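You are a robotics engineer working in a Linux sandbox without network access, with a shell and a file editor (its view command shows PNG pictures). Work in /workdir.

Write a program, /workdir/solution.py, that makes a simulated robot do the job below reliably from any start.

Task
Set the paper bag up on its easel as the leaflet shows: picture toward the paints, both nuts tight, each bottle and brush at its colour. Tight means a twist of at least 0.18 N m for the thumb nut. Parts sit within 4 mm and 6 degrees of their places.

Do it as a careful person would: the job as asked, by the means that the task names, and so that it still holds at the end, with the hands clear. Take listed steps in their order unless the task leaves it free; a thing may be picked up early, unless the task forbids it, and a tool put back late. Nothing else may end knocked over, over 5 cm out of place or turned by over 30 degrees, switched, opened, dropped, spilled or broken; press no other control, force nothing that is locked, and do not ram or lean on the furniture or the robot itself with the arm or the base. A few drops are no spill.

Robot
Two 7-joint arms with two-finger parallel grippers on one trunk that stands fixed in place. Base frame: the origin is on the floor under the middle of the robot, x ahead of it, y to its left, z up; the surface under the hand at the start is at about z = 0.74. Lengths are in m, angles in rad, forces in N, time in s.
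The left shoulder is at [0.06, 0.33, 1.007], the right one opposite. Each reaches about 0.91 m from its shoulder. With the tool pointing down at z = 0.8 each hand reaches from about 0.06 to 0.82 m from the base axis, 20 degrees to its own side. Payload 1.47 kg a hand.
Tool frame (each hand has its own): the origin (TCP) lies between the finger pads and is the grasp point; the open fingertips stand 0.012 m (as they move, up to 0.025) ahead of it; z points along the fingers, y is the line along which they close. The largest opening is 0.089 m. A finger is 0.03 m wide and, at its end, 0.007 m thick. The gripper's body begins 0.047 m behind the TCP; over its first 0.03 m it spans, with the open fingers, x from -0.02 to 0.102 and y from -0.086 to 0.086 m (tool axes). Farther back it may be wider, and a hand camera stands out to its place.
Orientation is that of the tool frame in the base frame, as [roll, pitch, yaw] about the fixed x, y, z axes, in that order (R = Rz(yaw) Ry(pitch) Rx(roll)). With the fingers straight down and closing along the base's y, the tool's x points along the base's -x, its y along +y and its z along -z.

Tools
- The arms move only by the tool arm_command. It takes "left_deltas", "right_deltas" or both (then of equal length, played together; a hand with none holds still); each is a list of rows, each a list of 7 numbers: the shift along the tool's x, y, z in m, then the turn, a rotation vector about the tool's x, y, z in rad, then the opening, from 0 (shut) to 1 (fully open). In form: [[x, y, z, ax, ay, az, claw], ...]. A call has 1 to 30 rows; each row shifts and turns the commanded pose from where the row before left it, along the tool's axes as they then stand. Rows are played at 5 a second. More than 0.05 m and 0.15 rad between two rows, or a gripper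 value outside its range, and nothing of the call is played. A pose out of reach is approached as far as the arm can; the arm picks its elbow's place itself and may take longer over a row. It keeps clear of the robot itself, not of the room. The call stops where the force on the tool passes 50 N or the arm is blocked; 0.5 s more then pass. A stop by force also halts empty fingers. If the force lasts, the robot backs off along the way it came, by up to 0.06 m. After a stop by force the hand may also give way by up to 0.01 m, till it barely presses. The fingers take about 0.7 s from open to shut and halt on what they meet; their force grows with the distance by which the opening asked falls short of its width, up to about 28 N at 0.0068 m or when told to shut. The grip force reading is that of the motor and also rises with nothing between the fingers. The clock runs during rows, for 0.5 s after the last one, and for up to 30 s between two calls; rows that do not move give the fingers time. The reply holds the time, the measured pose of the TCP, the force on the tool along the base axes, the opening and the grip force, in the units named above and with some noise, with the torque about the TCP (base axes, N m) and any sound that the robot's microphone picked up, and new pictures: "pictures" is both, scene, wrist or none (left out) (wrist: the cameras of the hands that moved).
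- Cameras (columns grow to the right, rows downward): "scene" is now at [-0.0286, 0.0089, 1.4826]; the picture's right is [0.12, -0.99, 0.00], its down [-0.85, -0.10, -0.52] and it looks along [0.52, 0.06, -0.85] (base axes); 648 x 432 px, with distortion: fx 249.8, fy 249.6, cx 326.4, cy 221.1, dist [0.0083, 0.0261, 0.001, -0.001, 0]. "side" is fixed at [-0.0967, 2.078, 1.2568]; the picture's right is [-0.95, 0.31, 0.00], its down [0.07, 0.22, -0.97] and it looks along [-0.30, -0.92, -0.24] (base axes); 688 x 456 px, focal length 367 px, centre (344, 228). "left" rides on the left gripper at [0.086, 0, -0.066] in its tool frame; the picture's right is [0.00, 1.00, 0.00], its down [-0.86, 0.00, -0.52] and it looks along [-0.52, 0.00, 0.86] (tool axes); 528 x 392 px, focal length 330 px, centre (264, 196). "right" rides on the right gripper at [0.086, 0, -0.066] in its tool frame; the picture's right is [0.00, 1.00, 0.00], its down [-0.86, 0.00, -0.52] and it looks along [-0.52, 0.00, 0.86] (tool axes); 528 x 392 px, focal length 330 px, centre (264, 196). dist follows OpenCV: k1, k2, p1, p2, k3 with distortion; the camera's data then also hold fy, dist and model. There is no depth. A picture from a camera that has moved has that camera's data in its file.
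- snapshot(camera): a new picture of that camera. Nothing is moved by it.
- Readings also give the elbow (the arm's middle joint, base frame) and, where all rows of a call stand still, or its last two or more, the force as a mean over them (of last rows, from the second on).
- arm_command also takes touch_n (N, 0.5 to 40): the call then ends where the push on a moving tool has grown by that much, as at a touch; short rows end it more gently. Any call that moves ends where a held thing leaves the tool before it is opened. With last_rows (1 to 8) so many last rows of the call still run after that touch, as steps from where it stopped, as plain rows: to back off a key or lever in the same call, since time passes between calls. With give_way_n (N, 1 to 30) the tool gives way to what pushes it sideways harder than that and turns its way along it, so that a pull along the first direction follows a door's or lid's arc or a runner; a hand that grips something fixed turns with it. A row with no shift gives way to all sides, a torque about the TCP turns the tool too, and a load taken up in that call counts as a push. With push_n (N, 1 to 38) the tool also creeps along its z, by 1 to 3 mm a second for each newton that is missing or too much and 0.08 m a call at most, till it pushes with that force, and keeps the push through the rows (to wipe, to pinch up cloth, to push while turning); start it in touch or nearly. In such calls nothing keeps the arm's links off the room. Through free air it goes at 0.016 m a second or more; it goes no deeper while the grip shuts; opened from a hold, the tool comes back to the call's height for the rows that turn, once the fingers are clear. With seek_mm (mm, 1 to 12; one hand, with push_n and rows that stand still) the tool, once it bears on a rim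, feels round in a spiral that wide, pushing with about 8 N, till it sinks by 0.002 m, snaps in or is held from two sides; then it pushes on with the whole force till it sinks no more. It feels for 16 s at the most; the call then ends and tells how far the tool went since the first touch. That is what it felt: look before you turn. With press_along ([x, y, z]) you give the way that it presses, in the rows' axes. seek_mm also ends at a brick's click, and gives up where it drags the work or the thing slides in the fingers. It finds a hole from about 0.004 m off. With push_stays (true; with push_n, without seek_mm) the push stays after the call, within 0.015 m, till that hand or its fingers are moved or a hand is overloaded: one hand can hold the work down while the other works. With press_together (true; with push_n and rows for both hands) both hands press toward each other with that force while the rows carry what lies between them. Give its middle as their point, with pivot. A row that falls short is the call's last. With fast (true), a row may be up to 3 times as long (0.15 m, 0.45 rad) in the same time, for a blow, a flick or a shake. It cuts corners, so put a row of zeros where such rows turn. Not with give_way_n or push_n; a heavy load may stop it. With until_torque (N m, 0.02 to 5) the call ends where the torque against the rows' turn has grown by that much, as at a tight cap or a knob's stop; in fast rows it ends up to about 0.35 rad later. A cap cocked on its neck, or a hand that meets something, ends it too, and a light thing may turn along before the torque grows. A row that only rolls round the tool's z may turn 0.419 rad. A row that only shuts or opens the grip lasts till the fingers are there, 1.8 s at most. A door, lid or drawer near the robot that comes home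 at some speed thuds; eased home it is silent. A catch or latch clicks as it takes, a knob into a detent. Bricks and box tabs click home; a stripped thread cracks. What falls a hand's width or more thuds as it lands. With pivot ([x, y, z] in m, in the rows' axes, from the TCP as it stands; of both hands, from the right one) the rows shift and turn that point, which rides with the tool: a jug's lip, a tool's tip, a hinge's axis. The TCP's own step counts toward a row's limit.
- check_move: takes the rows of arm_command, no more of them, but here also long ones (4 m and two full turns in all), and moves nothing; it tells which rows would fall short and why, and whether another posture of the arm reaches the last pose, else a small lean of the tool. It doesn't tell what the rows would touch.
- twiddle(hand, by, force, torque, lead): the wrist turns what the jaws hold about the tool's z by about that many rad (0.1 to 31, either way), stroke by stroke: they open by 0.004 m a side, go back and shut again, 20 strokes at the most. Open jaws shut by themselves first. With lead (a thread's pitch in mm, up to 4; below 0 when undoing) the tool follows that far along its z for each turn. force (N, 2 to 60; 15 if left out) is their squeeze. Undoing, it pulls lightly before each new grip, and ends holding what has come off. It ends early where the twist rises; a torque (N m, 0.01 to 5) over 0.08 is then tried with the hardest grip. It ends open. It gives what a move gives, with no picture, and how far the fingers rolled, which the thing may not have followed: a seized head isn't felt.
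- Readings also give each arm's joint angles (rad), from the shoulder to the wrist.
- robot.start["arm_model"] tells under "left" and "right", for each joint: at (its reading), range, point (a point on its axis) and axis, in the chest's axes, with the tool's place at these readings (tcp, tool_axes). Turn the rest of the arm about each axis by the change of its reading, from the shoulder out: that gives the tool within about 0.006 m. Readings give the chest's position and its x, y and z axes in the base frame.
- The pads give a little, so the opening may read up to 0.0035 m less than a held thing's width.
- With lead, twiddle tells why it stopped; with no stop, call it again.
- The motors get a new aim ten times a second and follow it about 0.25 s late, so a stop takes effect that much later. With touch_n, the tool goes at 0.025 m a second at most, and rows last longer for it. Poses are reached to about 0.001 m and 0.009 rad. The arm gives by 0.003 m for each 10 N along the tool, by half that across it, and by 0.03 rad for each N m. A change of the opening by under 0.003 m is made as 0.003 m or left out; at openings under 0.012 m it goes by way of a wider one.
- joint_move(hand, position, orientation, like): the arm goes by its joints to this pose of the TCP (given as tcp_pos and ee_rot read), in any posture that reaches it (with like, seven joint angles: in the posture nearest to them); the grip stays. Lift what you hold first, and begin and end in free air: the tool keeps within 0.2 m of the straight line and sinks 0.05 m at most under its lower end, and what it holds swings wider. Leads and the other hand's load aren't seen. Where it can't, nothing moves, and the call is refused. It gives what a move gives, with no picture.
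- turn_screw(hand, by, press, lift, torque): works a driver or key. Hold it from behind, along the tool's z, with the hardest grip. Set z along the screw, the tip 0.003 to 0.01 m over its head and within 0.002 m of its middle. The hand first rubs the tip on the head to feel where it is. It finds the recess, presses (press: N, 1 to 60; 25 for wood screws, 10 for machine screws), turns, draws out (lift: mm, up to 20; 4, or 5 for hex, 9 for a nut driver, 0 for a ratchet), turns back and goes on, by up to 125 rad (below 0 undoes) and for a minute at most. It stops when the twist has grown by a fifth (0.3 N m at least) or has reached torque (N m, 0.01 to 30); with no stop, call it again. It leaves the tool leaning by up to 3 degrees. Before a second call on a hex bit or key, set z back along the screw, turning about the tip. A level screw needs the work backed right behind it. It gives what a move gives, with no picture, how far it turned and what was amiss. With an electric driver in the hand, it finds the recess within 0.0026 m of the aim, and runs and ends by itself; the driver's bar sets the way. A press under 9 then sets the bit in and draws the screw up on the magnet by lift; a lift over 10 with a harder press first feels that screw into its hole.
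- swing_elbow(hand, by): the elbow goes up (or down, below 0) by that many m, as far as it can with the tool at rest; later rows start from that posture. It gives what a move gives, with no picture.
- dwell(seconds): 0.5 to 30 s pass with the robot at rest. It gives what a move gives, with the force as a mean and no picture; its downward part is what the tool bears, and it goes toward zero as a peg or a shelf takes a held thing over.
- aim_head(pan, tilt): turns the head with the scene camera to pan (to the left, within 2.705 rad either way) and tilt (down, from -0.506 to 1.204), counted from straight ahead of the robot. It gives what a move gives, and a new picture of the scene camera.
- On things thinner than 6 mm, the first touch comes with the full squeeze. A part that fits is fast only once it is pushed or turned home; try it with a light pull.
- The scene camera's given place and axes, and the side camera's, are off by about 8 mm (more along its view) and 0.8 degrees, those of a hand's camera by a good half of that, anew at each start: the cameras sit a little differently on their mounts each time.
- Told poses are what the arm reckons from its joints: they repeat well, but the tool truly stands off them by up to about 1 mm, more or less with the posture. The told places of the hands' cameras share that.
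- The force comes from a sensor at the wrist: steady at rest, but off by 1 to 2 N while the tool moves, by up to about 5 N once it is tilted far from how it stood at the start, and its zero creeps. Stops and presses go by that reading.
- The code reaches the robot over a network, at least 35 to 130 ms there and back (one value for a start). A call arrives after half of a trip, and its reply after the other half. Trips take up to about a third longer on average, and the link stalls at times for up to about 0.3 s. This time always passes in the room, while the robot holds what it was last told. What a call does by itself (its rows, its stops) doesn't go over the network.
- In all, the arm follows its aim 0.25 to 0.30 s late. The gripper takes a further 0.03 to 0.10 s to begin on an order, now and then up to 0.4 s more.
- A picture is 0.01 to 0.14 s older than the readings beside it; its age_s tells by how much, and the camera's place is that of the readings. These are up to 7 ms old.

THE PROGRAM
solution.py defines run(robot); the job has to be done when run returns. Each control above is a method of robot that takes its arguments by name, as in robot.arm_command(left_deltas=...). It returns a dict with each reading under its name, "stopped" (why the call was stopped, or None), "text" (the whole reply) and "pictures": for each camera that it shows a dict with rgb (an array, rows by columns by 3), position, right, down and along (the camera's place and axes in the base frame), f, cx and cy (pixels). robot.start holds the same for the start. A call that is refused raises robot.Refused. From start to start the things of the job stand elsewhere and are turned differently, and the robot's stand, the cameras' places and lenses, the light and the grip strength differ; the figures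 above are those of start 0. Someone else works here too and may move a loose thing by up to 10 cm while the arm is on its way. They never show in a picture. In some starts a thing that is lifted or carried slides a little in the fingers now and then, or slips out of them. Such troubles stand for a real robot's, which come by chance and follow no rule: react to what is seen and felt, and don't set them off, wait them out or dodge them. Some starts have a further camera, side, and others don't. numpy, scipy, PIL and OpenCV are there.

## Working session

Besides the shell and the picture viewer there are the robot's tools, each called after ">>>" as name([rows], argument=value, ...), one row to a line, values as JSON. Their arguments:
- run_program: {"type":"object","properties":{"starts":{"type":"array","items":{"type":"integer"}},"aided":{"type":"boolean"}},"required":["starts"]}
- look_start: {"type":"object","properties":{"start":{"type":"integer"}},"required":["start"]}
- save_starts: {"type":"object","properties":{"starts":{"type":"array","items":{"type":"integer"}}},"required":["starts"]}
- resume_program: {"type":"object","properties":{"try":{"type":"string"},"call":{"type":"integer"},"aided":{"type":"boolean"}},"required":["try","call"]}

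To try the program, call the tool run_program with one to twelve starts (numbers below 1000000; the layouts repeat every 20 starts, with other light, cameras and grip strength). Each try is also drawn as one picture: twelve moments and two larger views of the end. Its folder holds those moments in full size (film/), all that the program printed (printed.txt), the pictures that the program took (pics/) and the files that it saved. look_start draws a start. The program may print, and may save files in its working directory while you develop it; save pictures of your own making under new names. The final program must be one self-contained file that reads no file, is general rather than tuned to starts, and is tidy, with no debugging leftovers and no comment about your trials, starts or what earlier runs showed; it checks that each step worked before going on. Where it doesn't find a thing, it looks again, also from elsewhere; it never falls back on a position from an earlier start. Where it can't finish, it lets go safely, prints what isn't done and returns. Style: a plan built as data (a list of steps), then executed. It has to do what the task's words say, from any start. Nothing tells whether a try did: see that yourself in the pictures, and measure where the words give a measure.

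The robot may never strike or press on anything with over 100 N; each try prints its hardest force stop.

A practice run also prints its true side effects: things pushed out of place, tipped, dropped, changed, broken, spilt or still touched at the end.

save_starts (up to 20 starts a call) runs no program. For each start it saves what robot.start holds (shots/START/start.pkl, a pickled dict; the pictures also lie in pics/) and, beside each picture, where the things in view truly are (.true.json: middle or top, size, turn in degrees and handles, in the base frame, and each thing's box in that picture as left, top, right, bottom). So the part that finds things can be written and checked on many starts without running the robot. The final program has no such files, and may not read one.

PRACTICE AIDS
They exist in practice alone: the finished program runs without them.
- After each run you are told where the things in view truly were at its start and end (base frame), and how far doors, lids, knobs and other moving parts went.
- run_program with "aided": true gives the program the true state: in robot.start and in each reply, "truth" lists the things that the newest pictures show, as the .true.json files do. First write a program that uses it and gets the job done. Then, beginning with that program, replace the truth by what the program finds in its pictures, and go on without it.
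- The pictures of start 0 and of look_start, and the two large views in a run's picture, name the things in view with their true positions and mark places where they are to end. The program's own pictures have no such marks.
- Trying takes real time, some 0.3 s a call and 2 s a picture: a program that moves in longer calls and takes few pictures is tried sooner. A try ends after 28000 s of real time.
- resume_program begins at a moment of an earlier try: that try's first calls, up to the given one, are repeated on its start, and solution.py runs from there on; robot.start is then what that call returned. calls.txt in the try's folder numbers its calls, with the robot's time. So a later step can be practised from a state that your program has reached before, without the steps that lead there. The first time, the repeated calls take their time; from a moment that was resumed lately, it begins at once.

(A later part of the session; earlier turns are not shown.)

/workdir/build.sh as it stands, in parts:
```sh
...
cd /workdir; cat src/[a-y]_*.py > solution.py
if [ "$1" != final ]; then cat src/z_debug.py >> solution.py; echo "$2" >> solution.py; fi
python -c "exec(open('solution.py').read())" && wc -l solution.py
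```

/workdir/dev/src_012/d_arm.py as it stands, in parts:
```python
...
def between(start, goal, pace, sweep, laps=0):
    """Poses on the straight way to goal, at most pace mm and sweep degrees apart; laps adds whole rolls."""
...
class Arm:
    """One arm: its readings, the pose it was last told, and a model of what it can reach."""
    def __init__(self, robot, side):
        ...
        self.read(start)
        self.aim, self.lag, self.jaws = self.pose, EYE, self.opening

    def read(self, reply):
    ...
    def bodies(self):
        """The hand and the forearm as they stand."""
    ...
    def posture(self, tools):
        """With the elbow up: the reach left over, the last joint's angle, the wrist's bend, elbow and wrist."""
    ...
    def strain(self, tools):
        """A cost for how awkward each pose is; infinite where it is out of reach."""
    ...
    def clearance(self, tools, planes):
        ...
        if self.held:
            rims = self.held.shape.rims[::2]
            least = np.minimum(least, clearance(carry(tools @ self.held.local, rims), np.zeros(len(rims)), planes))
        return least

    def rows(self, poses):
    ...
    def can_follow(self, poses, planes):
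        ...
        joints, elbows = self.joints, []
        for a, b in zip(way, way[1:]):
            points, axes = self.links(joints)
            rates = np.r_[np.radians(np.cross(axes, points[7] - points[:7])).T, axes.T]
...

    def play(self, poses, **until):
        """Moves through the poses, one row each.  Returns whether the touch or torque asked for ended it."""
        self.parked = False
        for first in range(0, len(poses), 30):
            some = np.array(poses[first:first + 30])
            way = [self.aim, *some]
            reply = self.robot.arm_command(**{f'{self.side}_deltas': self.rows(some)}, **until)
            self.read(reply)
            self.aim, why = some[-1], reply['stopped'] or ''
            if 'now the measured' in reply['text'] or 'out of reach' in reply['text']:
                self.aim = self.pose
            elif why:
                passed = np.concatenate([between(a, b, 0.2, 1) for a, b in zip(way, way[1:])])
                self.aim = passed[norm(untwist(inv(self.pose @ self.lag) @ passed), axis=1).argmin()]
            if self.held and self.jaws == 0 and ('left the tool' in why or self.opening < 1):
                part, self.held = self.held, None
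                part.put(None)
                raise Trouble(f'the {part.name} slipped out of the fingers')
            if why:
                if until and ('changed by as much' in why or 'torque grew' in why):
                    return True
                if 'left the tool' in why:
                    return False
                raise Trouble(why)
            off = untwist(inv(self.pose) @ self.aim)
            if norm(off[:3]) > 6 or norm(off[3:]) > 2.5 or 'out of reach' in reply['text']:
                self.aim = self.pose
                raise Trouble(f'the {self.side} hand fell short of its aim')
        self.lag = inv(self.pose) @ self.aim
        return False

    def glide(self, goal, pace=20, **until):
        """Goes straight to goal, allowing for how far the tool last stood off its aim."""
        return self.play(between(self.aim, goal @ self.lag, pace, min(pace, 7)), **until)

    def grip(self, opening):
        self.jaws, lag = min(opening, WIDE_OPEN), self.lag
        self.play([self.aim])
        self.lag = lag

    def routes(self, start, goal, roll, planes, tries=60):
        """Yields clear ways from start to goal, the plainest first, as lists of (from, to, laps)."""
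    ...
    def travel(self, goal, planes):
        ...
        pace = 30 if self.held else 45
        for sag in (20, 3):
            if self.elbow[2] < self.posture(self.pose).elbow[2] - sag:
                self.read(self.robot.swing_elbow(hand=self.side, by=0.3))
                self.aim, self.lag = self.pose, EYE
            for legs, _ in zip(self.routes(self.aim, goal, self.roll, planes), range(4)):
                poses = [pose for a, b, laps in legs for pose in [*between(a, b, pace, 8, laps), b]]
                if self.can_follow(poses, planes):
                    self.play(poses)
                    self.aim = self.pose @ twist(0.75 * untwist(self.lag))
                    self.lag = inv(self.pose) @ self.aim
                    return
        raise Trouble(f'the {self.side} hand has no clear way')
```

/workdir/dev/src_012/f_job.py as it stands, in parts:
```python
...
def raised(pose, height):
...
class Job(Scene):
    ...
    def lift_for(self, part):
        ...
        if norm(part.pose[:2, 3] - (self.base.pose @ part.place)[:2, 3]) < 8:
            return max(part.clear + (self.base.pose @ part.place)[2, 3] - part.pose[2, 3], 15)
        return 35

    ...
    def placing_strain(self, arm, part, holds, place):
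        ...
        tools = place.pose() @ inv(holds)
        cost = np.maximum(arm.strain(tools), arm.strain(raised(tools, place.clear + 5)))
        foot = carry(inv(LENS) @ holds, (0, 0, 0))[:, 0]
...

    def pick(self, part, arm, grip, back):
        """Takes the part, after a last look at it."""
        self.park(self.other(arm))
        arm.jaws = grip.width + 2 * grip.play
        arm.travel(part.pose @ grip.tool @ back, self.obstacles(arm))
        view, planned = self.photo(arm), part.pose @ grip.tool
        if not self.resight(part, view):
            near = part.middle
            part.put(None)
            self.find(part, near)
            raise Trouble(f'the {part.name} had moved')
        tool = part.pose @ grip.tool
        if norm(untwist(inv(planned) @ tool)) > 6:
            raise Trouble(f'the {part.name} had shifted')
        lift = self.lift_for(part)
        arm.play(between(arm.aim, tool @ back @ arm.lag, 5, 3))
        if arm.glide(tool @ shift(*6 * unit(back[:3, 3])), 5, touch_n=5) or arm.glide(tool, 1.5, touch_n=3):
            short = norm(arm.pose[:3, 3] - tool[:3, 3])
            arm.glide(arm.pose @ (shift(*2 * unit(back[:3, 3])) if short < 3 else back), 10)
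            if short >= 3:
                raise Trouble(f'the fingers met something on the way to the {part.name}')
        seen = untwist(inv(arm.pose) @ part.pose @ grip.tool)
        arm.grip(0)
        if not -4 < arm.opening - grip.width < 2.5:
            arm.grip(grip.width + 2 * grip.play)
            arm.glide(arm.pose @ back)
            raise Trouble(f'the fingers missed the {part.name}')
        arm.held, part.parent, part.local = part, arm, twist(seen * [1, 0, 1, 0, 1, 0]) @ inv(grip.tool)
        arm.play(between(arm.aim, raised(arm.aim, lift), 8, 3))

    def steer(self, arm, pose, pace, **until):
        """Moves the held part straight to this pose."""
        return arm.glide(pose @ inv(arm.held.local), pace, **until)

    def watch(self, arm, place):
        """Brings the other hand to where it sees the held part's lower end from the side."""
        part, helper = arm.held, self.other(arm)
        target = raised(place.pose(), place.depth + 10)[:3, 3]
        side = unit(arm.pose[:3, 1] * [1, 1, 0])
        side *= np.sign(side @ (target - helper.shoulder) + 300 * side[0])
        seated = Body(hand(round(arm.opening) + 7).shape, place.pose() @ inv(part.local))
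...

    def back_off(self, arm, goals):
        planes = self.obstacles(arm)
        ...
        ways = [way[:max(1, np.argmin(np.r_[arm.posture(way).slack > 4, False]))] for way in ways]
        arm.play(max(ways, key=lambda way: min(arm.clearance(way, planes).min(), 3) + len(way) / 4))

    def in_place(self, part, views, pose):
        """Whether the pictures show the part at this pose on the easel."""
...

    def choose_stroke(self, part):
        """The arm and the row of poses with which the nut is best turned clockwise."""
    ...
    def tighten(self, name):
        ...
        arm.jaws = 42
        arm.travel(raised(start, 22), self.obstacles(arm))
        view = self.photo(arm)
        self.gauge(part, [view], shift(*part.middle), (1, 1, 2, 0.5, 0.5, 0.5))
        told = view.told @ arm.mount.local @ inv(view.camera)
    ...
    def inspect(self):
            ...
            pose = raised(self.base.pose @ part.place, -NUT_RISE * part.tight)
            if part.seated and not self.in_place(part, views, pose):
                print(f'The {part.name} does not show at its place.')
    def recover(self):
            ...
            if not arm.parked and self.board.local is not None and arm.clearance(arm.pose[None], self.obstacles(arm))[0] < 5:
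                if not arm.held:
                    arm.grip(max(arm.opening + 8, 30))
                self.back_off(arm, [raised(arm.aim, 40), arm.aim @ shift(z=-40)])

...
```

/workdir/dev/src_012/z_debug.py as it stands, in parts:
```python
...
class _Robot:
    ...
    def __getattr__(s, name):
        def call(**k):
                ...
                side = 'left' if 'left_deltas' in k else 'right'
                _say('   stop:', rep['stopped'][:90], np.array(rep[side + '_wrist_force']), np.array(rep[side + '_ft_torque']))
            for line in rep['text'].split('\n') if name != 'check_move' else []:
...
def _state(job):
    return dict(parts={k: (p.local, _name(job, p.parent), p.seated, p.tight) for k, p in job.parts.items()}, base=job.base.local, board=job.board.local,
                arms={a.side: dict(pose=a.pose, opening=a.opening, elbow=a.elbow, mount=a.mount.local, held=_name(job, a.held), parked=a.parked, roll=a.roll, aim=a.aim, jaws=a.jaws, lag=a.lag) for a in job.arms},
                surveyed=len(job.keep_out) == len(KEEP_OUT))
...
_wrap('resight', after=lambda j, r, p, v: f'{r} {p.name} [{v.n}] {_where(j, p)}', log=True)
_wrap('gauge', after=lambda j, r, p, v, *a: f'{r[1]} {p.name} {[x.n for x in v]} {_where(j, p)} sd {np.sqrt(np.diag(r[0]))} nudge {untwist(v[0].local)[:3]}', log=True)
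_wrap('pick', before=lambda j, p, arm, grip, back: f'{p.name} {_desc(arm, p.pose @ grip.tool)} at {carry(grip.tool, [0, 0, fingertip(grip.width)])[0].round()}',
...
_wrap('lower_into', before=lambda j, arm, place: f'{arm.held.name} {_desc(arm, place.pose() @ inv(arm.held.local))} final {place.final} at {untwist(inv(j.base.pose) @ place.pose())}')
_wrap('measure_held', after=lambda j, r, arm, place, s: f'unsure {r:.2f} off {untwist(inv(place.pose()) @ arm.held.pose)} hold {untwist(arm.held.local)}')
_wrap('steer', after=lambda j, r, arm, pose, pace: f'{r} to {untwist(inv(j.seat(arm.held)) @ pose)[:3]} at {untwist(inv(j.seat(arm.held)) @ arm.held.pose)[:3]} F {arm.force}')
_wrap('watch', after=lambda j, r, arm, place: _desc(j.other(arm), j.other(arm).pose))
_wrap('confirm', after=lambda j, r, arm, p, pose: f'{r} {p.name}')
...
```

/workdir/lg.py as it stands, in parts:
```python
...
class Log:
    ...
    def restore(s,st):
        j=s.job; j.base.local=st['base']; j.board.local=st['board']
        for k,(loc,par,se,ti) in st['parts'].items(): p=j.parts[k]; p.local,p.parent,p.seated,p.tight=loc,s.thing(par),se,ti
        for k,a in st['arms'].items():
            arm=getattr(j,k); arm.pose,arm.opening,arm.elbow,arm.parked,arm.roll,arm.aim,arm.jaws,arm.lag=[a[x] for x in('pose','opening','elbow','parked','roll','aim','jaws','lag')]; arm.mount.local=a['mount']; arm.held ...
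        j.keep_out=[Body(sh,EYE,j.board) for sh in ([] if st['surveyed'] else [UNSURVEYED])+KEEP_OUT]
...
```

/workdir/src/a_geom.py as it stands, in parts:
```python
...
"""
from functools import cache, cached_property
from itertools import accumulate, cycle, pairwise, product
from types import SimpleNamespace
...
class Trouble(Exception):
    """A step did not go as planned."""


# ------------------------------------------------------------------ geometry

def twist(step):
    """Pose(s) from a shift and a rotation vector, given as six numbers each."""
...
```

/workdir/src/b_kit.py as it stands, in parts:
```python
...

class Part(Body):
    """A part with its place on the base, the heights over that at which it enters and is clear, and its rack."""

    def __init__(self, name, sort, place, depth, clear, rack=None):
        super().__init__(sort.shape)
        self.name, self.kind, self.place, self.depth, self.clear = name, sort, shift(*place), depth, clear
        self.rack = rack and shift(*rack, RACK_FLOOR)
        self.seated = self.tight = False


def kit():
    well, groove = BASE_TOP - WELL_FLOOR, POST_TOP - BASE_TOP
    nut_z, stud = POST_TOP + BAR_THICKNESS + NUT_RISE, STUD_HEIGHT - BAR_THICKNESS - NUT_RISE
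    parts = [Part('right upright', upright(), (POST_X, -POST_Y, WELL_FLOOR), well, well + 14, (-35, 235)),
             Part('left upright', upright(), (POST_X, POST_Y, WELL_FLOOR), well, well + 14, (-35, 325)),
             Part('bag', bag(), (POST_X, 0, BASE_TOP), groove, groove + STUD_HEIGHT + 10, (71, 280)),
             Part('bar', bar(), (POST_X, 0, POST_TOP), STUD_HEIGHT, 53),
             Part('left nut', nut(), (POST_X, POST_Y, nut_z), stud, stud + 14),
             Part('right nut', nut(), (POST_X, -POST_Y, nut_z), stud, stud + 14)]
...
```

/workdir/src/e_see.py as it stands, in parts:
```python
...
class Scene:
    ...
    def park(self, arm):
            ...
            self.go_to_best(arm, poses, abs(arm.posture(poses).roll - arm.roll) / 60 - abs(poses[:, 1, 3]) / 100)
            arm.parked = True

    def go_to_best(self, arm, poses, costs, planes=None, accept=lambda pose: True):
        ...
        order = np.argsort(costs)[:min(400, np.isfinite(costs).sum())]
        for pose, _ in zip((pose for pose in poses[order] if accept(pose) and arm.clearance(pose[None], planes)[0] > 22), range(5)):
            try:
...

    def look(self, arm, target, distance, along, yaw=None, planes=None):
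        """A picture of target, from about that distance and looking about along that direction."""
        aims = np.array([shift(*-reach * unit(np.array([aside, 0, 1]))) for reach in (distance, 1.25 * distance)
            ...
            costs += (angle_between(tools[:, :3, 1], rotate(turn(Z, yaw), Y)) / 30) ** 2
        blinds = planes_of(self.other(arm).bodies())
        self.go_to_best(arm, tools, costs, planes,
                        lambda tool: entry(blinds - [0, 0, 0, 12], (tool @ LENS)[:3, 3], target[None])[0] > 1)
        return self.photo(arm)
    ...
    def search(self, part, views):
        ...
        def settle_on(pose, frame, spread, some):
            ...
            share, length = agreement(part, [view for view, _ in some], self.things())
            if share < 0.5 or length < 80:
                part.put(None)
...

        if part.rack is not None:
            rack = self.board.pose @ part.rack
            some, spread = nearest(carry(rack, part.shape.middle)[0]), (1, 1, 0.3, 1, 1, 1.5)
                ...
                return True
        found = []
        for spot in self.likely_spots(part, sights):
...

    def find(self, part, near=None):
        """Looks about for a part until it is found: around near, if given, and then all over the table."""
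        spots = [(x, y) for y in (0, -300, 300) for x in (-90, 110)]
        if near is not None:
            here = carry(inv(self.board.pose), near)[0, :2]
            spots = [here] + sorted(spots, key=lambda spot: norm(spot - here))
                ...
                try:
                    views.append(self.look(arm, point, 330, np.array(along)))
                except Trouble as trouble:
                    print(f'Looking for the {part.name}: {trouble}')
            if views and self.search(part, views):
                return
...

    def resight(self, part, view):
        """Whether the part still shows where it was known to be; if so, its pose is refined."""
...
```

```bash
cd /workdir && cat > ed.py <<'E'
def sub(f,a,b):
    f=f'/workdir/src/{f}' if '/' not in f else f
    s=open(f).read(); assert s.count(a)==1,(f,s.count(a),a); open(f,'w').write(s.replace(a,b))
def block(f,start,end,new):
    f=f'/workdir/src/{f}' if '/' not in f else f
    s=open(f).read(); assert s.count(start)==1,(f,s.count(start),start); i=s.index(start); j=len(s) if end is None else s.index(end,i+1); open(f,'w').write(s[:i]+new+s[j:])
A,B,C,D,E,F,Z_='a_geom.py','b_kit.py','c_vision.py','d_arm.py','e_see.py','f_job.py','z_debug.py'
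E
python - <<'EOF'
from ed import *
sub(D,"self.aim, self.lag, self.jaws = self.pose, EYE, self.opening","self.aim, self.sag, self.jaws = self.pose, np.zeros(3), self.opening")
sub(D,'''            rims = self.held.shape.rims[::2]
            least = np.minimum(least, clearance(carry(tools @ self.held.local, rims), np.zeros(len(rims)), planes))''',
'''            rims = carry(tools @ self.held.local, self.held.shape.rims[::2])
            rims[:, ::2, 2] -= self.held.slide
            least = np.minimum(least, clearance(rims, np.zeros(rims.shape[1]), planes))''')
block(D,"    def play(","    def routes(",'''    def play(self, poses, **until):
        """Moves through the poses, one row each.  Returns whether the touch or torque asked for ended it."""
        self.parked = False
        for first in range(0, len(poses), 30):
            some = np.array(poses[first:first + 30])
            way, was_off = [self.aim, *some], untwist(inv(self.pose) @ self.aim)
            reply = self.robot.arm_command(**{f'{self.side}_deltas': self.rows(some)}, **until)
            self.read(reply)
            self.aim, why = some[-1], reply['stopped'] or ''
            off = untwist(inv(self.pose) @ self.aim) - was_off
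            short = not why and (norm(off[:3]) > 6 or norm(off[3:]) > 2.5 or 'out of reach' in reply['text'])
            if 'now the measured' in reply['text'] or 'out of reach' in reply['text']:
                self.aim = self.pose
            elif why:
                passed = np.concatenate([between(a, b, 0.2, 0.5) for a, b in pairwise(way)])
                self.aim = passed[norm(untwist(inv(self.pose) @ passed), axis=1).argmin()]
            if self.held and self.jaws == 0 and ('left the tool' in why or self.opening < 1):
                part, self.held = self.held, None
                part.lose()
                raise Trouble(f'the {part.name} slipped out of the fingers')
            if short:
                raise Trouble(f'the {self.side} hand fell short of its aim')
            if until and ('changed by as much' in why or 'torque grew' in why):
                return True
            if why and 'left the tool' not in why:
                raise Trouble(why)
        return False

    def glide(self, goal, pace=20, tip=(0, 0, 0), **until):
        """Goes straight to goal through free air.  A turn too small for the arm is left out, but tip still arrives."""
        if norm(untwist(inv(self.pose) @ goal)[3:]) < 0.45:
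            goal = shift(*(carry(goal, tip) - carry(self.pose, tip))[0] + (self.pose - self.aim)[:3, 3]) @ self.aim
        touched = self.play(between(self.aim, shift(*self.sag) @ goal, pace, min(pace, 7)), **until)
        if not touched:
            self.sag = (self.sag + (self.aim - self.pose)[:3, 3]) / 2
        return touched

    def rise(self, height, pace, **until):
        """Goes straight up, or down, from its aim, whatever bends the arm meanwhile."""
        return self.play(between(self.aim, shift(z=height) @ self.aim, pace, 9), **until)

    def grip(self, opening):
        self.jaws = min(opening, WIDE_OPEN)
        self.play([self.aim])

''')
sub(D,"self.aim, self.lag = self.pose, EYE","self.aim = self.pose")
sub(D,'''                    self.play(poses)
                    self.aim = self.pose @ twist(0.75 * untwist(self.lag))
                    self.lag = inv(self.pose) @ self.aim
''','''                    self.play(poses + [goal])
                    self.aim = self.pose @ twist(0.75 * untwist(inv(self.pose) @ self.aim))
                    self.sag = (self.aim - self.pose)[:3, 3]
''')
sub(D,"for sag in (20, 3):\n            if self.elbow[2] < self.posture(self.pose).elbow[2] - sag:","for droop in (20, 3):\n            if self.elbow[2] < self.posture(self.pose).elbow[2] - droop:")
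sub(D,"for a, b in zip(way, way[1:]):\n            points","for a, b in pairwise(way):\n            points")
sub(D,"        raise Trouble(f'the {self.side} hand has no clear way')","        raise NoWay(f'the {self.side} hand has no clear way')")
sub(A,'''    """A step did not go as planned."""
''','''    """A step did not go as planned."""


class NoWay(Trouble):
    """An arm cannot get to where it was to go; it has not set out."""
''')
block(B,"class Part(","def kit(",'''class Part(Body):
    """A part with its place on the base, the heights over that at which it enters and is clear, and its rack."""

    def __init__(self, name, sort, place, depth, clear, rack=None, slide=20):
        super().__init__(sort.shape)
        self.name, self.kind, self.place, self.depth, self.clear = name, sort, shift(*place), depth, clear
        self.rack, self.slide = rack and shift(*rack, RACK_FLOOR), slide
        self.seated = self.tight = False
        self.hold = self.last_seen = None

    def lose(self):
        if self.local is not None:
            self.last_seen = self.middle
        self.seated = self.tight = False
        self.put(None)


''')
sub(B,"groove + STUD_HEIGHT + 10, (71, 280))","groove + STUD_HEIGHT + 10, (71, 280), slide=8)")

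# ---- seeing
sub(E,'''            arm.parked = True
''','''            if not arm.held and arm.jaws < WIDE_OPEN:
                arm.grip(WIDE_OPEN)
            arm.parked = True

    def move(self, arm, goal):
        """Takes the arm to goal, and the other one out of its way if need be."""
        other = self.other(arm)
        if arm.clearance(goal[None], planes_of(other.bodies()))[0] < 15:
            self.park(other)
        try:
            arm.travel(goal, self.obstacles(arm))
        except NoWay:
            if other.parked:
                raise
            self.park(other)
            arm.travel(goal, self.obstacles(arm))
''')
block(E,"        for pose, _ in zip((pose for pose in poses[order]","    def look(self",'''        fit = (pose for pose in poses[order] if accept(pose) and arm.clearance(pose[None], planes)[0] > 22)
        for pose in islice(fit, 5):
            with suppress(NoWay):
                return arm.travel(pose, planes)
        raise NoWay(f'the {arm.side} hand finds no place to go to')

''')
sub(D,"for legs, _ in zip(self.routes(self.aim, goal, self.roll, planes), range(4)):","for legs in islice(self.routes(self.aim, goal, self.roll, planes), 4):")
sub(A,"from functools import cache, cached_property\nfrom itertools import accumulate, cycle, pairwise, product","from contextlib import suppress\nfrom functools import cache, cached_property\nfrom itertools import accumulate, cycle, islice, pairwise, product")
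sub(E,'''        blinds = planes_of(self.other(arm).bodies())
        self.go_to_best(arm, tools, costs, planes,
                        lambda tool: entry(blinds - [0, 0, 0, 12], (tool @ LENS)[:3, 3], target[None])[0] > 1)''',
'''        blinds = planes_of([*self.other(arm).bodies(), *past]) - [0, 0, 0, 10]
        blinds = blinds[gaps(blinds, target[None])[0] > 0]
        self.go_to_best(arm, tools, costs, planes, lambda tool: entry(blinds, (tool @ LENS)[:3, 3], target[None])[0] > 1)''')
sub(E,"along, yaw=None, planes=None):\n        \"\"\"A picture of target, from about that distance and looking about along that direction.\"\"\"",
      "along, yaw=None, planes=None, past=()):\n        \"\"\"A picture of target from about that distance and along about that direction, past the given things.\"\"\"")
block(E,"    def resight(",None,'''    def gauge(self, part, views, frame, spread, wide=None):
        """Fits the part and the easel together, so that the cameras' errors drop out.

        spread tells how far the part may be off along frame's axes.  A pose as far off as wide
        is taken instead if the pictures clearly show it.  Returns whether the part shows.
        """
        posts = [each for each in self.parts.values() if each.seated and each is not part and each.kind in (upright(), bar())]
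        things, loose, easel = self.things(), dict.fromkeys(views, VIEW_PLAY), [self.base, *posts]
        known = [(body, body.local) for body in easel]

        def fit(pose):
            for body, local in known:
                body.local = local
            free = {self.base: (self.base.pose, (0.7, 0.7, 0.1, 0.01, 0.01, 0.2)),
                    **{each: (each.pose, (0.25, 0.25, 0.1, 0.2, 0.2, 0.3)) for each in posts}, part: (frame, spread)}
            part.put(pose, part.parent)
            adjust(views, [*easel, part], free, things, loose)
            return part.pose

        def rating(pose, rival):
            part.put(pose, part.parent)
            return agreement(part, views, things, rival)

        def evidence(pose):
            share, length = rating(pose, pose @ shift(z=5))
            return (share - 0.4) * length

        expected = part.pose
        best = near = fit(expected)
        if wide is not None:
            far, _ = climb(part.shape, near, frame, wide, [(view, view.depth(self.things(part))) for view in views], 12)
            far = fit(max((far @ shift(z=z) for z in np.arange(-3 * wide[2], 3 * wide[2], 1.2)), key=evidence))
            (share, length), (rival_share, _) = rating(far, near), rating(near, far)
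            best = far if length > 40 and share > max(rival_share + 0.15, 0.5) else fit(expected)
        share, length = rating(best, None)
        return share > 0.55 and length > 40

    def resight(self, part, view):
        """Whether the part still shows where it was known to be; if so, its pose is refined."""
        before, parent = part.pose, part.parent
        if self.gauge(part, [view], shift(*part.middle), (0.8, 0.8, 0.3, 0.3, 0.3, 0.6), (4, 4, 0.3, 0.5, 0.5, 3)):
            self.square_up(part)
            return True
        part.put(before, parent)
        return False
''')
sub(E,'''    def find(self, part, near=None):
        """Looks about for a part until it is found: around near, if given, and then all over the table."""''','''    def find(self, part):
        """Looks about for a part until it is found: where it was last seen, and then all over the table."""''')
sub(E,'''        if near is not None:
            here = carry(inv(self.board.pose), near)[0, :2]''','''        if part.last_seen is not None:
            here = carry(inv(self.board.pose), part.last_seen)[0, :2]''')
sub(E,'''                try:
                    views.append(self.look(arm, point, 330, np.array(along)))
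                except Trouble as trouble:
                    print(f'Looking for the {part.name}: {trouble}')''','''                with suppress(NoWay):
                    views.append(self.look(arm, point, 330, np.array(along)))''')
block(E,"        if part.rack is not None:\n            rack =","        found = []",'''        homes = [self.board.pose @ part.rack] * (part.rack is not None) if part.rack is not None else []
        for home in homes + [self.base.pose @ part.place] * (part.last_seen is not None):
            some = nearest(carry(home, part.shape.middle)[0])
            if some and settle_on(home, home, (1, 1, 0.3, 1, 1, 1.5), some):
                return True
''')
sub(E,"homes = [self.board.pose @ part.rack] * (part.rack is not None) if part.rack is not None else []","homes = [] if part.rack is None else [self.board.pose @ part.rack]")
sub(E,"if share < 0.5 or length < 80:","if share < 0.55 or length < 80:")

# ---- the job
sub(F,"arm.strain(raised(tools, place.clear + 5)))","arm.strain(raised(tools, place.clear + part.slide)))")
sub(F,"            return max(part.clear + (self.base.pose @ part.place)[2, 3] - part.pose[2, 3], 15)\n        return 35",
      "            return max(part.clear + (self.base.pose @ part.place)[2, 3] - part.pose[2, 3], 15) + part.slide\n        return 30 + part.slide")
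block(F,"    def pick(","    def back_off(",'''    def pick(self, part, arm, grip, back):
        """Takes the part, after a last look at it."""
        self.park(self.other(arm))
        arm.jaws = grip.width + 2 * grip.play
        planned = part.pose @ grip.tool
        self.move(arm, planned @ back)
        view = self.photo(arm)
        if not self.resight(part, view):
            part.lose()
            raise Trouble(f'the {part.name} is not where it was')
        tool, lift = view.told @ arm.mount.local @ inv(view.camera) @ part.pose @ grip.tool, self.lift_for(part)
        if norm(untwist(inv(planned) @ tool)) > 6:
            raise Trouble(f'the {part.name} has shifted')
        way = unit(back[:3, 3])
        arm.glide(tool @ back, 5)
        if arm.glide(tool @ shift(*6 * way), 5, touch_n=5) or arm.glide(tool, 1.5, touch_n=3):
            short = norm(arm.pose[:3, 3] - tool[:3, 3])
            arm.glide(arm.pose @ (shift(*2 * way) if short < 3 else back), 10)
            if short >= 3:
                raise Trouble(f'the fingers met something on the way to the {part.name}')
        off = untwist(inv(arm.pose) @ tool)
        arm.grip(0)
        if not -4 < arm.opening - grip.width < 2.5:
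            arm.grip(grip.width + 2 * grip.play)
            arm.glide(arm.pose @ back)
            raise Trouble(f'the fingers missed the {part.name}')
        arm.held, part.parent, part.seated = part, arm, False
        part.local = part.hold = twist(off * [1, 0, 1, 0, 1, 0]) @ inv(grip.tool)
        arm.rise(lift, 8)

    def steer(self, arm, pose, pace, **until):
        """Moves the held part straight to this pose."""
        return arm.glide(pose @ inv(arm.held.local), pace, arm.held.local[:3, 3], **until)

    def watch(self, arm, place):
        """Brings the other hand to where it sees the held part's lower end from the side."""
        part, helper = arm.held, self.other(arm)
        target = raised(place.pose(), place.depth + 12)[:3, 3]
        side = unit(arm.pose[:3, 1] * [1, 1, 0])
        side *= np.sign(side @ (target - helper.shoulder) + 300 * side[0])
        seated = Body(hand(round(arm.opening) + 7).shape, place.pose() @ inv(part.local))
        with suppress(NoWay):
            self.look(helper, target, 210, side - 0.7 * Z, past=self.things(part),
                      planes=np.concatenate([self.obstacles(helper), seated.planes]))

    def measure_held(self, arm):
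        """Measures how the part sits in the fingers and to the easel.  Returns how far its lower end was off."""
        part = arm.held
        down = rotate(inv(arm.pose), -Z)
        frame = arm.pose @ shift(z=10) @ turn(Y, np.degrees(np.arctan2(down[0], down[2])))
        views = [self.photo(each) for each in self.arms if not each.parked]
        before, part.local = part.local, part.hold
        self.gauge(part, views, frame, (1, 0.7, 1, 0.3, 0.6, 0.3), (3, 0.4, 9, 0.2, 3.5, 0.2))
        if norm((part.local - part.hold)[:3, 3]) > 2.5:
            part.hold = part.local
        return norm((part.local - before)[:3, 3])

    def line_up(self, arm, place):
        """Brings the held part over its place, with the other hand watching."""
        part = arm.held
        for _ in range(4):
            self.move(arm, raised(place.pose(), place.clear + part.slide) @ inv(part.local))
            if place.depth and self.other(arm).parked:
                self.watch(arm, place)
            if self.measure_held(arm) < 4:
                return
            if self.choose_place(arm, part, [place]) is None:
                raise Trouble(f'the {part.name} has slid too far in the fingers')

    def lower_into(self, arm, place):
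        """Brings the held part to its place, feels it in, and lets go."""
        part, mouth = arm.held, place.depth
        self.line_up(arm, place)

        def height():
            return part.pose[2, 3] - place.pose()[2, 3]

        def hover(above, aside, pace):
            if self.steer(arm, shift(*aside, above) @ place.pose(), pace, touch_n=3):
                arm.rise(5, 3)

        def sink():
            for level, pace, force in ((mouth - 4, 1.2, 3), (3, 4, 5), (-4, 1.2, 3)):
                if height() > level + 0.5 and arm.rise(level - height(), pace, touch_n=force):
                    return

        hover(place.clear, (0, 0), 4)
        misses = 0
        for attempt in range(len(FEEL)):
            hover(mouth + 5, FEEL[misses], 3)
            if attempt % 2 == 0 and self.measure_held(arm) > 1.5:
                misses = 0
                hover(mouth + 5, FEEL[misses], 2)
            hover(mouth + 2.5, FEEL[misses], 1.5)
            sink()
            for _ in range(3):
                if not 2.5 < height() < mouth - 3:
                    break
                push = 0.5 * unit(arm.force * [1, 1, 0])
                arm.rise(2, 2)
                self.measure_held(arm)
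                arm.play([shift(*push) @ arm.aim])
                sink()
            if height() < max(2.5, 0.4 * mouth):
                return self.let_go(arm, place.final)
            arm.rise(max(mouth - height(), 0) + 4, 4)
            misses += 1
        arm.rise(place.clear + part.slide - height(), 10)
        raise Trouble(f'the {part.name} does not go in')

    def let_go(self, arm, on_easel):
        """Opens the fingers and draws the hand off the part."""
        part, hold = arm.held, arm.held.local
        arm.rise(0.8, 2)
        arm.held = None
        part.put(part.pose, self.base if on_easel else None)
        arm.grip(arm.opening + 9)
        self.back_off(arm, self.retreats(part, arm.aim, hold))

''')
block(F,"    def in_place(","    def choose_stroke(",'''    def sits_at(self, part, pose):
        """Whether the part, as it is known, is at this pose."""
        turned = min(abs(heading(inv(pose @ turn(Z, yaw)) @ part.pose)) for yaw in part.kind.yaws)
        return (norm(part.middle - carry(pose, part.shape.middle)[0]) < 3.2 and angle_between(part.pose[:3, 2], Z) < 4.5
                and (part.kind.round or turned < 4.5))

    def shows_at(self, part, pose, views):
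        """Whether the pictures show the part at this pose on the easel."""
        part.put(min((pose @ turn(Z, yaw) for yaw in part.kind.yaws), key=lambda each: abs(heading(inv(each) @ part.pose))), self.base)
        shown = self.gauge(part, views, part.pose, (0.6, 0.6, 0.6, 0.4, 0.4, 1.2), (1.5, 1.5, 7, 1.5, 1.5, 2))
        return shown and self.sits_at(part, pose)

    def confirm(self, arm, part, pose):
        """Checks by sight that the part sits at this pose: from where the hands are, or else from the front."""
        if self.shows_at(part, pose, [self.photo(each) for each in self.arms if not each.parked]):
            return True
        self.park(self.other(arm))
        target, views = carry(pose, part.shape.middle)[0], []
        for aside in (0.6, -0.6):
            with suppress(NoWay):
                views.append(self.look(arm, target, 240, rotate(self.base.pose, X + aside * Y - 0.8 * Z), past=self.things(part)))
        return bool(views) and self.shows_at(part, pose, views)

    def install(self, name):
        """Brings a part to its place, by way of a spare place if it cannot be held suitably at once."""
        part = self.parts[name]
        for _ in range(3):
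            if part.local is None:
                self.find(part)
                if self.sits_at(part, self.seat(part)):
                    part.put(part.pose, self.base)
                    part.seated = True
            if part.seated:
                return
            if not isinstance(part.parent, Arm):
                choice = self.choose_grip(part, self.seats(part)) or self.choose_grip(part, self.spare_places(part))
                if choice is None:
                    part.lose()
                    raise Trouble(f'the {name} cannot be gripped where it is')
                self.pick(part, *choice)
            arm = part.parent
            place = self.choose_place(arm, part, self.seats(part)) or self.choose_place(arm, part, self.spare_places(part))
            if place is None:
                raise Trouble(f'the {name} cannot be set down as it is held')
            self.lower_into(arm, place)
            part.seated = place.final and self.confirm(arm, part, self.seat(part))
            if not part.seated:
                part.lose()
        if not part.seated:
            raise Trouble(f'the {name} is not in its place')

''')
sub(F,"        arm.travel(raised(start, 22), self.obstacles(arm))","        self.move(arm, raised(start, 22))")
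sub(F,"self.gauge(part, [view], shift(*part.middle), (1, 1, 2, 0.5, 0.5, 0.5))","self.gauge(part, [view], shift(*part.middle), (0.6, 0.6, 1, 0.3, 0.3, 0.3))")
sub(F,"if part.seated and not self.in_place(part, views, pose):","if part.seated and not self.shows_at(part, pose, views):")
sub(F,'''                if not arm.held:
                    arm.grip(max(arm.opening + 8, 30))
                self.back_off(arm, [raised(arm.aim, 40), arm.aim @ shift(z=-40)])''','''                away = shift(*40 * unit(arm.pose[:3, 3] - self.other(arm).pose[:3, 3])) @ arm.aim
                self.back_off(arm, [raised(arm.aim, 40), arm.aim @ shift(z=-40), away])''')
sub(F,"key=lambda way: min(arm.clearance(way, planes).min(), 3) + len(way) / 4))","key=lambda way: np.minimum(arm.clearance(way, planes), 3).mean() + len(way) / 8))")
s=open('src/z_debug.py').read()
s=s.replace("lag=a.lag","sag=a.sag").replace("(p.local, _name(job, p.parent), p.seated, p.tight)","(p.local, _name(job, p.parent), p.seated, p.tight, p.hold, p.last_seen)")
s=s.replace("f'{r[1]} {p.name} {[x.n for x in v]} {_where(j, p)} sd {np.sqrt(np.diag(r[0]))} nudge {untwist(v[0].local)[:3]}'","f'{r} {p.name} {[x.n for x in v]} {_where(j, p)} share {agreement(p, v, j.things())[0]:.2f}'")
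s=s.replace("""lambda j, r, arm, place, s: f'unsure {r:.2f} off {untwist(inv(place.pose()) @ arm.held.pose)} hold {untwist(arm.held.local)}')""","""lambda j, r, arm: f'moved {r:.2f}')""")
s=s.replace("_wrap('watch'","""_rise = Arm.rise
def rise(arm, h, pace, **k):
    r = _rise(arm, h, pace, **k)
    if k and arm.held: _say('sink ->', r, untwist(inv(_L.job.seat(arm.held)) @ arm.held.pose)[:3], arm.force)
    return r
Arm.rise = rise
_init = Scene.__init__
def init(j, r): _init(j, r); _L.job = j
Scene.__init__ = init
_wrap('watch'""")
s=s.replace("_say('   stop:', rep['stopped'][:90], np.array(rep[side + '_wrist_force']), np.array(rep[side + '_ft_torque']))","if 'changed by as much' not in rep['stopped']: _say('   stop:', rep['stopped'][:120], np.array(rep[side + '_wrist_force']), np.array(rep[side + '_ft_torque']))")
open('src/z_debug.py','w').write(s)
s=open('lg.py').read()
s=s.replace("for k,(loc,par,se,ti) in st['parts'].items(): p=j.parts[k]; p.local,p.parent,p.seated,p.tight=loc,s.thing(par),se,ti","for k,(loc,par,se,ti,*more) in st['parts'].items(): p=j.parts[k]; p.local,p.parent,p.seated,p.tight=loc,s.thing(par),se,ti; p.hold,p.last_seen=more or (loc,None)")
s=s.replace("arm.jaws,arm.lag=[a[x] for x in('pose','opening','elbow','parked','roll','aim','jaws','lag')]","arm.jaws=[a[x] for x in('pose','opening','elbow','parked','roll','aim','jaws')]")
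open('lg.py','w').write(s)
EOF
grep -n "lag\b" src/*.py; cat mock.py; cat t8.py
```

```text
"""kinematic mock with truth for perception: checks planning on all layouts"""
from dv import *
import dv
class Refused(Exception): pass
class Mock:
    Refused=Refused
    def __init__(s,n):
        s.start=pk.start(n); s.n=n; s.time=0; s.calls=0; s.T={};s.o={};s.q={}
        for side in('left','right'):
            a=Arm(s,side); s.T[side]=a.pose; s.o[side]=a.opening; s.q[side]=a.joints
        s.model={side:Arm(s,side) for side in s.T}; s.width=None; s.turned=0; s.limit=set(); s.ymin=0; s.swings=0
    def reply(s,stopped=None):
        r={'stopped':stopped,'text':stopped or ''}
        for side,T in s.T.items():
            at=s.model[side].posture(T)
            r.update({side+'_tcp_pos':T[:3,3]/1000,side+'_ee_rot':Rotation.from_matrix(T[:3,:3]).as_euler('xyz'),side+'_opening':s.o[side]/1000,side+'_elbow':s.model[side].links(s.q[side])[0][3]/1000,side+'_wrist_force':[0,0,0],side+'_joint angles':np.radians(s.q[side])})
        return r
    def arm_command(s,**k):
        side='left' if 'left_deltas' in k else 'right'; rows=np.array(k[side+'_deltas']); assert 1<=len(rows)<=30
        lim=3 if k.get('fast') else 1
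        assert norm(rows[:,:3],axis=1).max()<=0.05*lim and norm(rows[:,3:6],axis=1).max()<=0.15*lim and 0<=rows[:,6].min() and rows[:,6].max()<=1,rows
        s.calls+=1; s.time+=0.7+0.2*len(rows); stop=None
        for r in rows:
            s.move(side,s.T[side]@twist([*r[:3]*1000,*np.degrees(r[3:6])])); s.o[side]=r[6]*89 if r[6]>0 else s.width-1
            if 'until_torque' in k:
                s.turned+=np.degrees(norm(r[3:6]))
                if s.turned>2200: stop='the torque grew; now the measured'; break
        return s.reply(stop)
    def check_move(s,**k): return {'text':'ok'}
    def jac(s,side):
        p,ax=s.model[side].links(s.q[side]); return np.r_[np.radians(np.cross(ax,p[7]-p[:7])).T,ax.T],p
    def move(s,side,G):
        for b in between(s.T[side],G,8,2):
            J,p=s.jac(side); a=s.model[side]; R=np.eye(3)
            for ax,d in zip(a.axes,s.q[side]-a.rest): R=R@cv2.Rodrigues(ax*np.radians(d))[0]
            R=R@a.pose[:3,:3]; e=np.r_[b[:3,3]-p[7],np.degrees(cv2.Rodrigues(b[:3,:3]@R.T)[0][:,0])]; r=a.ranges; W=np.ones(7)
            for _ in range(2):
                dq=W*(np.linalg.pinv(J*W,1e-3)@e); W=W*~((s.q[side]+dq<r[:,0])|(s.q[side]+dq>r[:,1]))
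            s.q[side]=s.q[side]+dq; s.T[side]=b
            r=s.model[side].ranges
            if s.q[side][3]<30 and not s.limit: print('   STRAIGHT',side,s.q[side].round(),desc(s.model[side],b),b[:3,3].round(),[f.name for f in __import__('traceback').extract_stack()[4:-2]])
            if ((s.q[side]<r[:,0]).any() or (s.q[side]>r[:,1]).any()) and not s.limit: print('   LIMIT',side,s.q[side].round(),desc(s.model[side],b),b[:3,3].round(),[f.name for f in __import__('traceback').extract_stack()[4:-2]])
            if (s.q[side]<r[:,0]).any() or (s.q[side]>r[:,1]).any(): s.limit.add((side,int(np.argmax((s.q[side]<r[:,0])|(s.q[side]>r[:,1])))))
            if side=='right': s.ymin=min(s.ymin,p[3,1])
    def swing_elbow(s,hand,by):
        z0=s.jac(hand)[1][3,2]
        for _ in range(400):
            J,p=s.jac(hand); nul=np.linalg.svd(J)[2][-1]; z=[s.model[hand].links(s.q[hand]+k*nul*0.7)[0][3,2] for k in(-1,0,1)]
            if np.argmax(z)==1: break
            s.q[hand]=s.q[hand]+(np.argmax(z)-1)*nul*0.7
        s.swings+=1; s.time+=3; return s.reply()
def true_poses(n):
    B=shift(*pk.basepos(n)*1000,749); out={}; nuts=['left nut','right nut']
    for t in pk.truth(n):
        c=np.array(t['centre'])*1000
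        if 'slotted' in t['name']: out['bar']=shift(*c)@turn(Z,t['yaw']+90)@shift(z=-5)
        if 'bottle' in t['name']: out['red bottle' if 'red' in t['name'] else 'green bottle']=shift(*c)@(turn(Z,-90)@turn(Y,90) if t['tilt']>45 else EYE)@shift(z=-50)
        if 'nut' in t['name'] and nuts: out[nuts.pop(0)]=shift(*c)@turn(Z,180 if t['tilt']<80 else t['yaw']+90)@turn(Y,t['tilt'])@shift(z=-7)
    return B,out
def desc(arm,T):
    at=arm.posture(T); return f"{arm.side[0]} tilt {angle_between(T[:3,2],-Z):.0f} cam {np.round((T[:3,:3]@X),1)} slack {at.slack:.0f} roll {at.roll:.0f} bend {at.bend:.0f}"
def go(n,verbose=True):
    robot=Mock(n); B,poses=true_poses(n)
    class J(Job):
        def photo(s,arm=None): return SimpleNamespace(told=EYE,camera=EYE)
        def find_easel(s): s.base.put(B); s.board.put(B)
        def survey(s,side):
            arm=getattr(s,side); s.park(s.other(arm))
            for spot,d,yaw,slant in [((0,0),270,y,sl) for y,sl in ((0, 38), (90, 12), (180, 0), (270, 32))]+[((-60,arm.sign*290),340,y,sl) for y,sl in((270, 5), (90, 25), (20, 38))]:
                s.look_over(arm,spot,d,yaw,slant)
                if verbose>1: print('  look',desc(arm,arm.pose),arm.pose[:3,3].round(),round(robot.time))
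        def take_stock(s):
            for p in s.parts.values():
                if p.rack is not None: p.put(B@p.rack)
                elif p.name in poses: p.put(poses[p.name])
                else: p.put(B@shift(-140,-150-60*('left' in p.name))); print('  made up',p.name)
            s.keep_out=s.keep_out[1:]
        def resight(s,p,v): return True
        def gauge(s,*a): return np.eye(6)*1e-6,True
        def find(s,part,near=None): part.put(part.last)
        def let_go(s,arm,e):
            p=arm.held; Job.let_go(s,arm,e); p.last=raised(p.pose,2.2); p.put(p.last,p.parent)
        def pick(s,part,arm,grip,back):
            robot.width=grip.width; print(f'  {part.name}: pick',desc(arm,part.pose@grip.tool),'at',carry(grip.tool,[0,0,fingertip(grip.width)])[0].round(),'w',grip.width,'back',back[:3,3].round(),f'{time.time()-t0:.0f}s'); Job.pick(s,part,arm,grip,back)
        def lower_into(s,arm,place):
            p=arm.held; hid=s.placing_strain(arm,p,p.local[None],place)[0]-max(arm.strain(place.pose()@inv(p.local)),arm.strain(raised(place.pose()@inv(p.local),place.clear+5)))
            print('      place',desc(arm,raised(place.pose()@inv(p.local),place.clear)),'final' if place.final else 'SPARE','HIDDEN' if hid>1 else '',round(float(s.placing_room(p,p.local,arm.opening+1,place)),1)); s.hid=hid>1; Job.lower_into(s,arm,place)
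        def measure_held(s,arm,place,spread): return 1 if s.hid else 0
        def watch(s,arm,place): Job.watch(s,arm,place); h=s.other(arm); print('      watch',desc(h,h.pose),'along',(h.pose@LENS)[:3,2].round(1))
        def choose_stroke(s,part):
            r=Job.choose_stroke(s,part); robot.turned=0; robot.width=27; print('      stroke',desc(r[0],r[1]),r[2]); return r
    for st in PLAN: st.action=getattr(J,st.action.__name__)
    dv.Job=J; t0=time.time(); run(robot); dv.Job=Job
    print('start',n,'robot time',round(robot.time),'calls',robot.calls,'cpu',round(time.time()-t0),'swings',robot.swings,'limits',robot.limit,'elbow y rel',round(robot.ymin-B[1,3]))
if __name__=='__main__':
    for n in map(int,sys.argv[2:]): print('=== start',n,pk.basepos(n)); go(n,int(sys.argv[1]))
"""offline take_stock on logged surveys"""
from lg import *
def truthof(L):
    th={}
    for e in L.photos.values():
        for t in e[6] or []: th[(t['name'],tuple(t['centre']))]=t
    return list(th.values())
W={'upright':'upright','bag':'gift bag','bar':'slotted','nut':'thumb nut','red bottle':'red craft','green bottle':'pine craft','black brush':'black mop','blue brush':'blue mop'}
def err(p,truth):
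    if p.local is None: return f'{p.name} MISSING'
    key=[w for k,w in W.items() if p.name.endswith(k)][0]; t=min([t for t in truth if key in t['name']],key=lambda t:norm(np.array(t['centre'])*1000-p.middle))
    e=p.middle-np.array(t['centre'])*1000; dt=angle_between(p.pose[:3,2],Z)-min(t['tilt'],180-t['tilt'])
    return f"{p.name} {e.round(1)} tilt {t['tilt']}{dt:+.0f}" if norm(e)>1.6 or abs(dt)>2.5 else ''
def stock(run):
    L=Log(run); e=L.vis[0]; part,views=L.at(e); j=L.job; j.views={'all':views}; j.find=lambda *a:None; j.board.put(j.base.pose)
    t=time.process_time(); j.take_stock(); truth=truthof(L)
    print(run,f'{time.process_time()-t:.0f}s',untwist(inv(j.base.pose)@j.board.pose)[[0,1,5]],[x for x in (err(p,truth) for p in j.parts.values()) if x],flush=True); return L,j,views
if __name__=='__main__':
    for r in sys.argv[1:]: stock(r)
```

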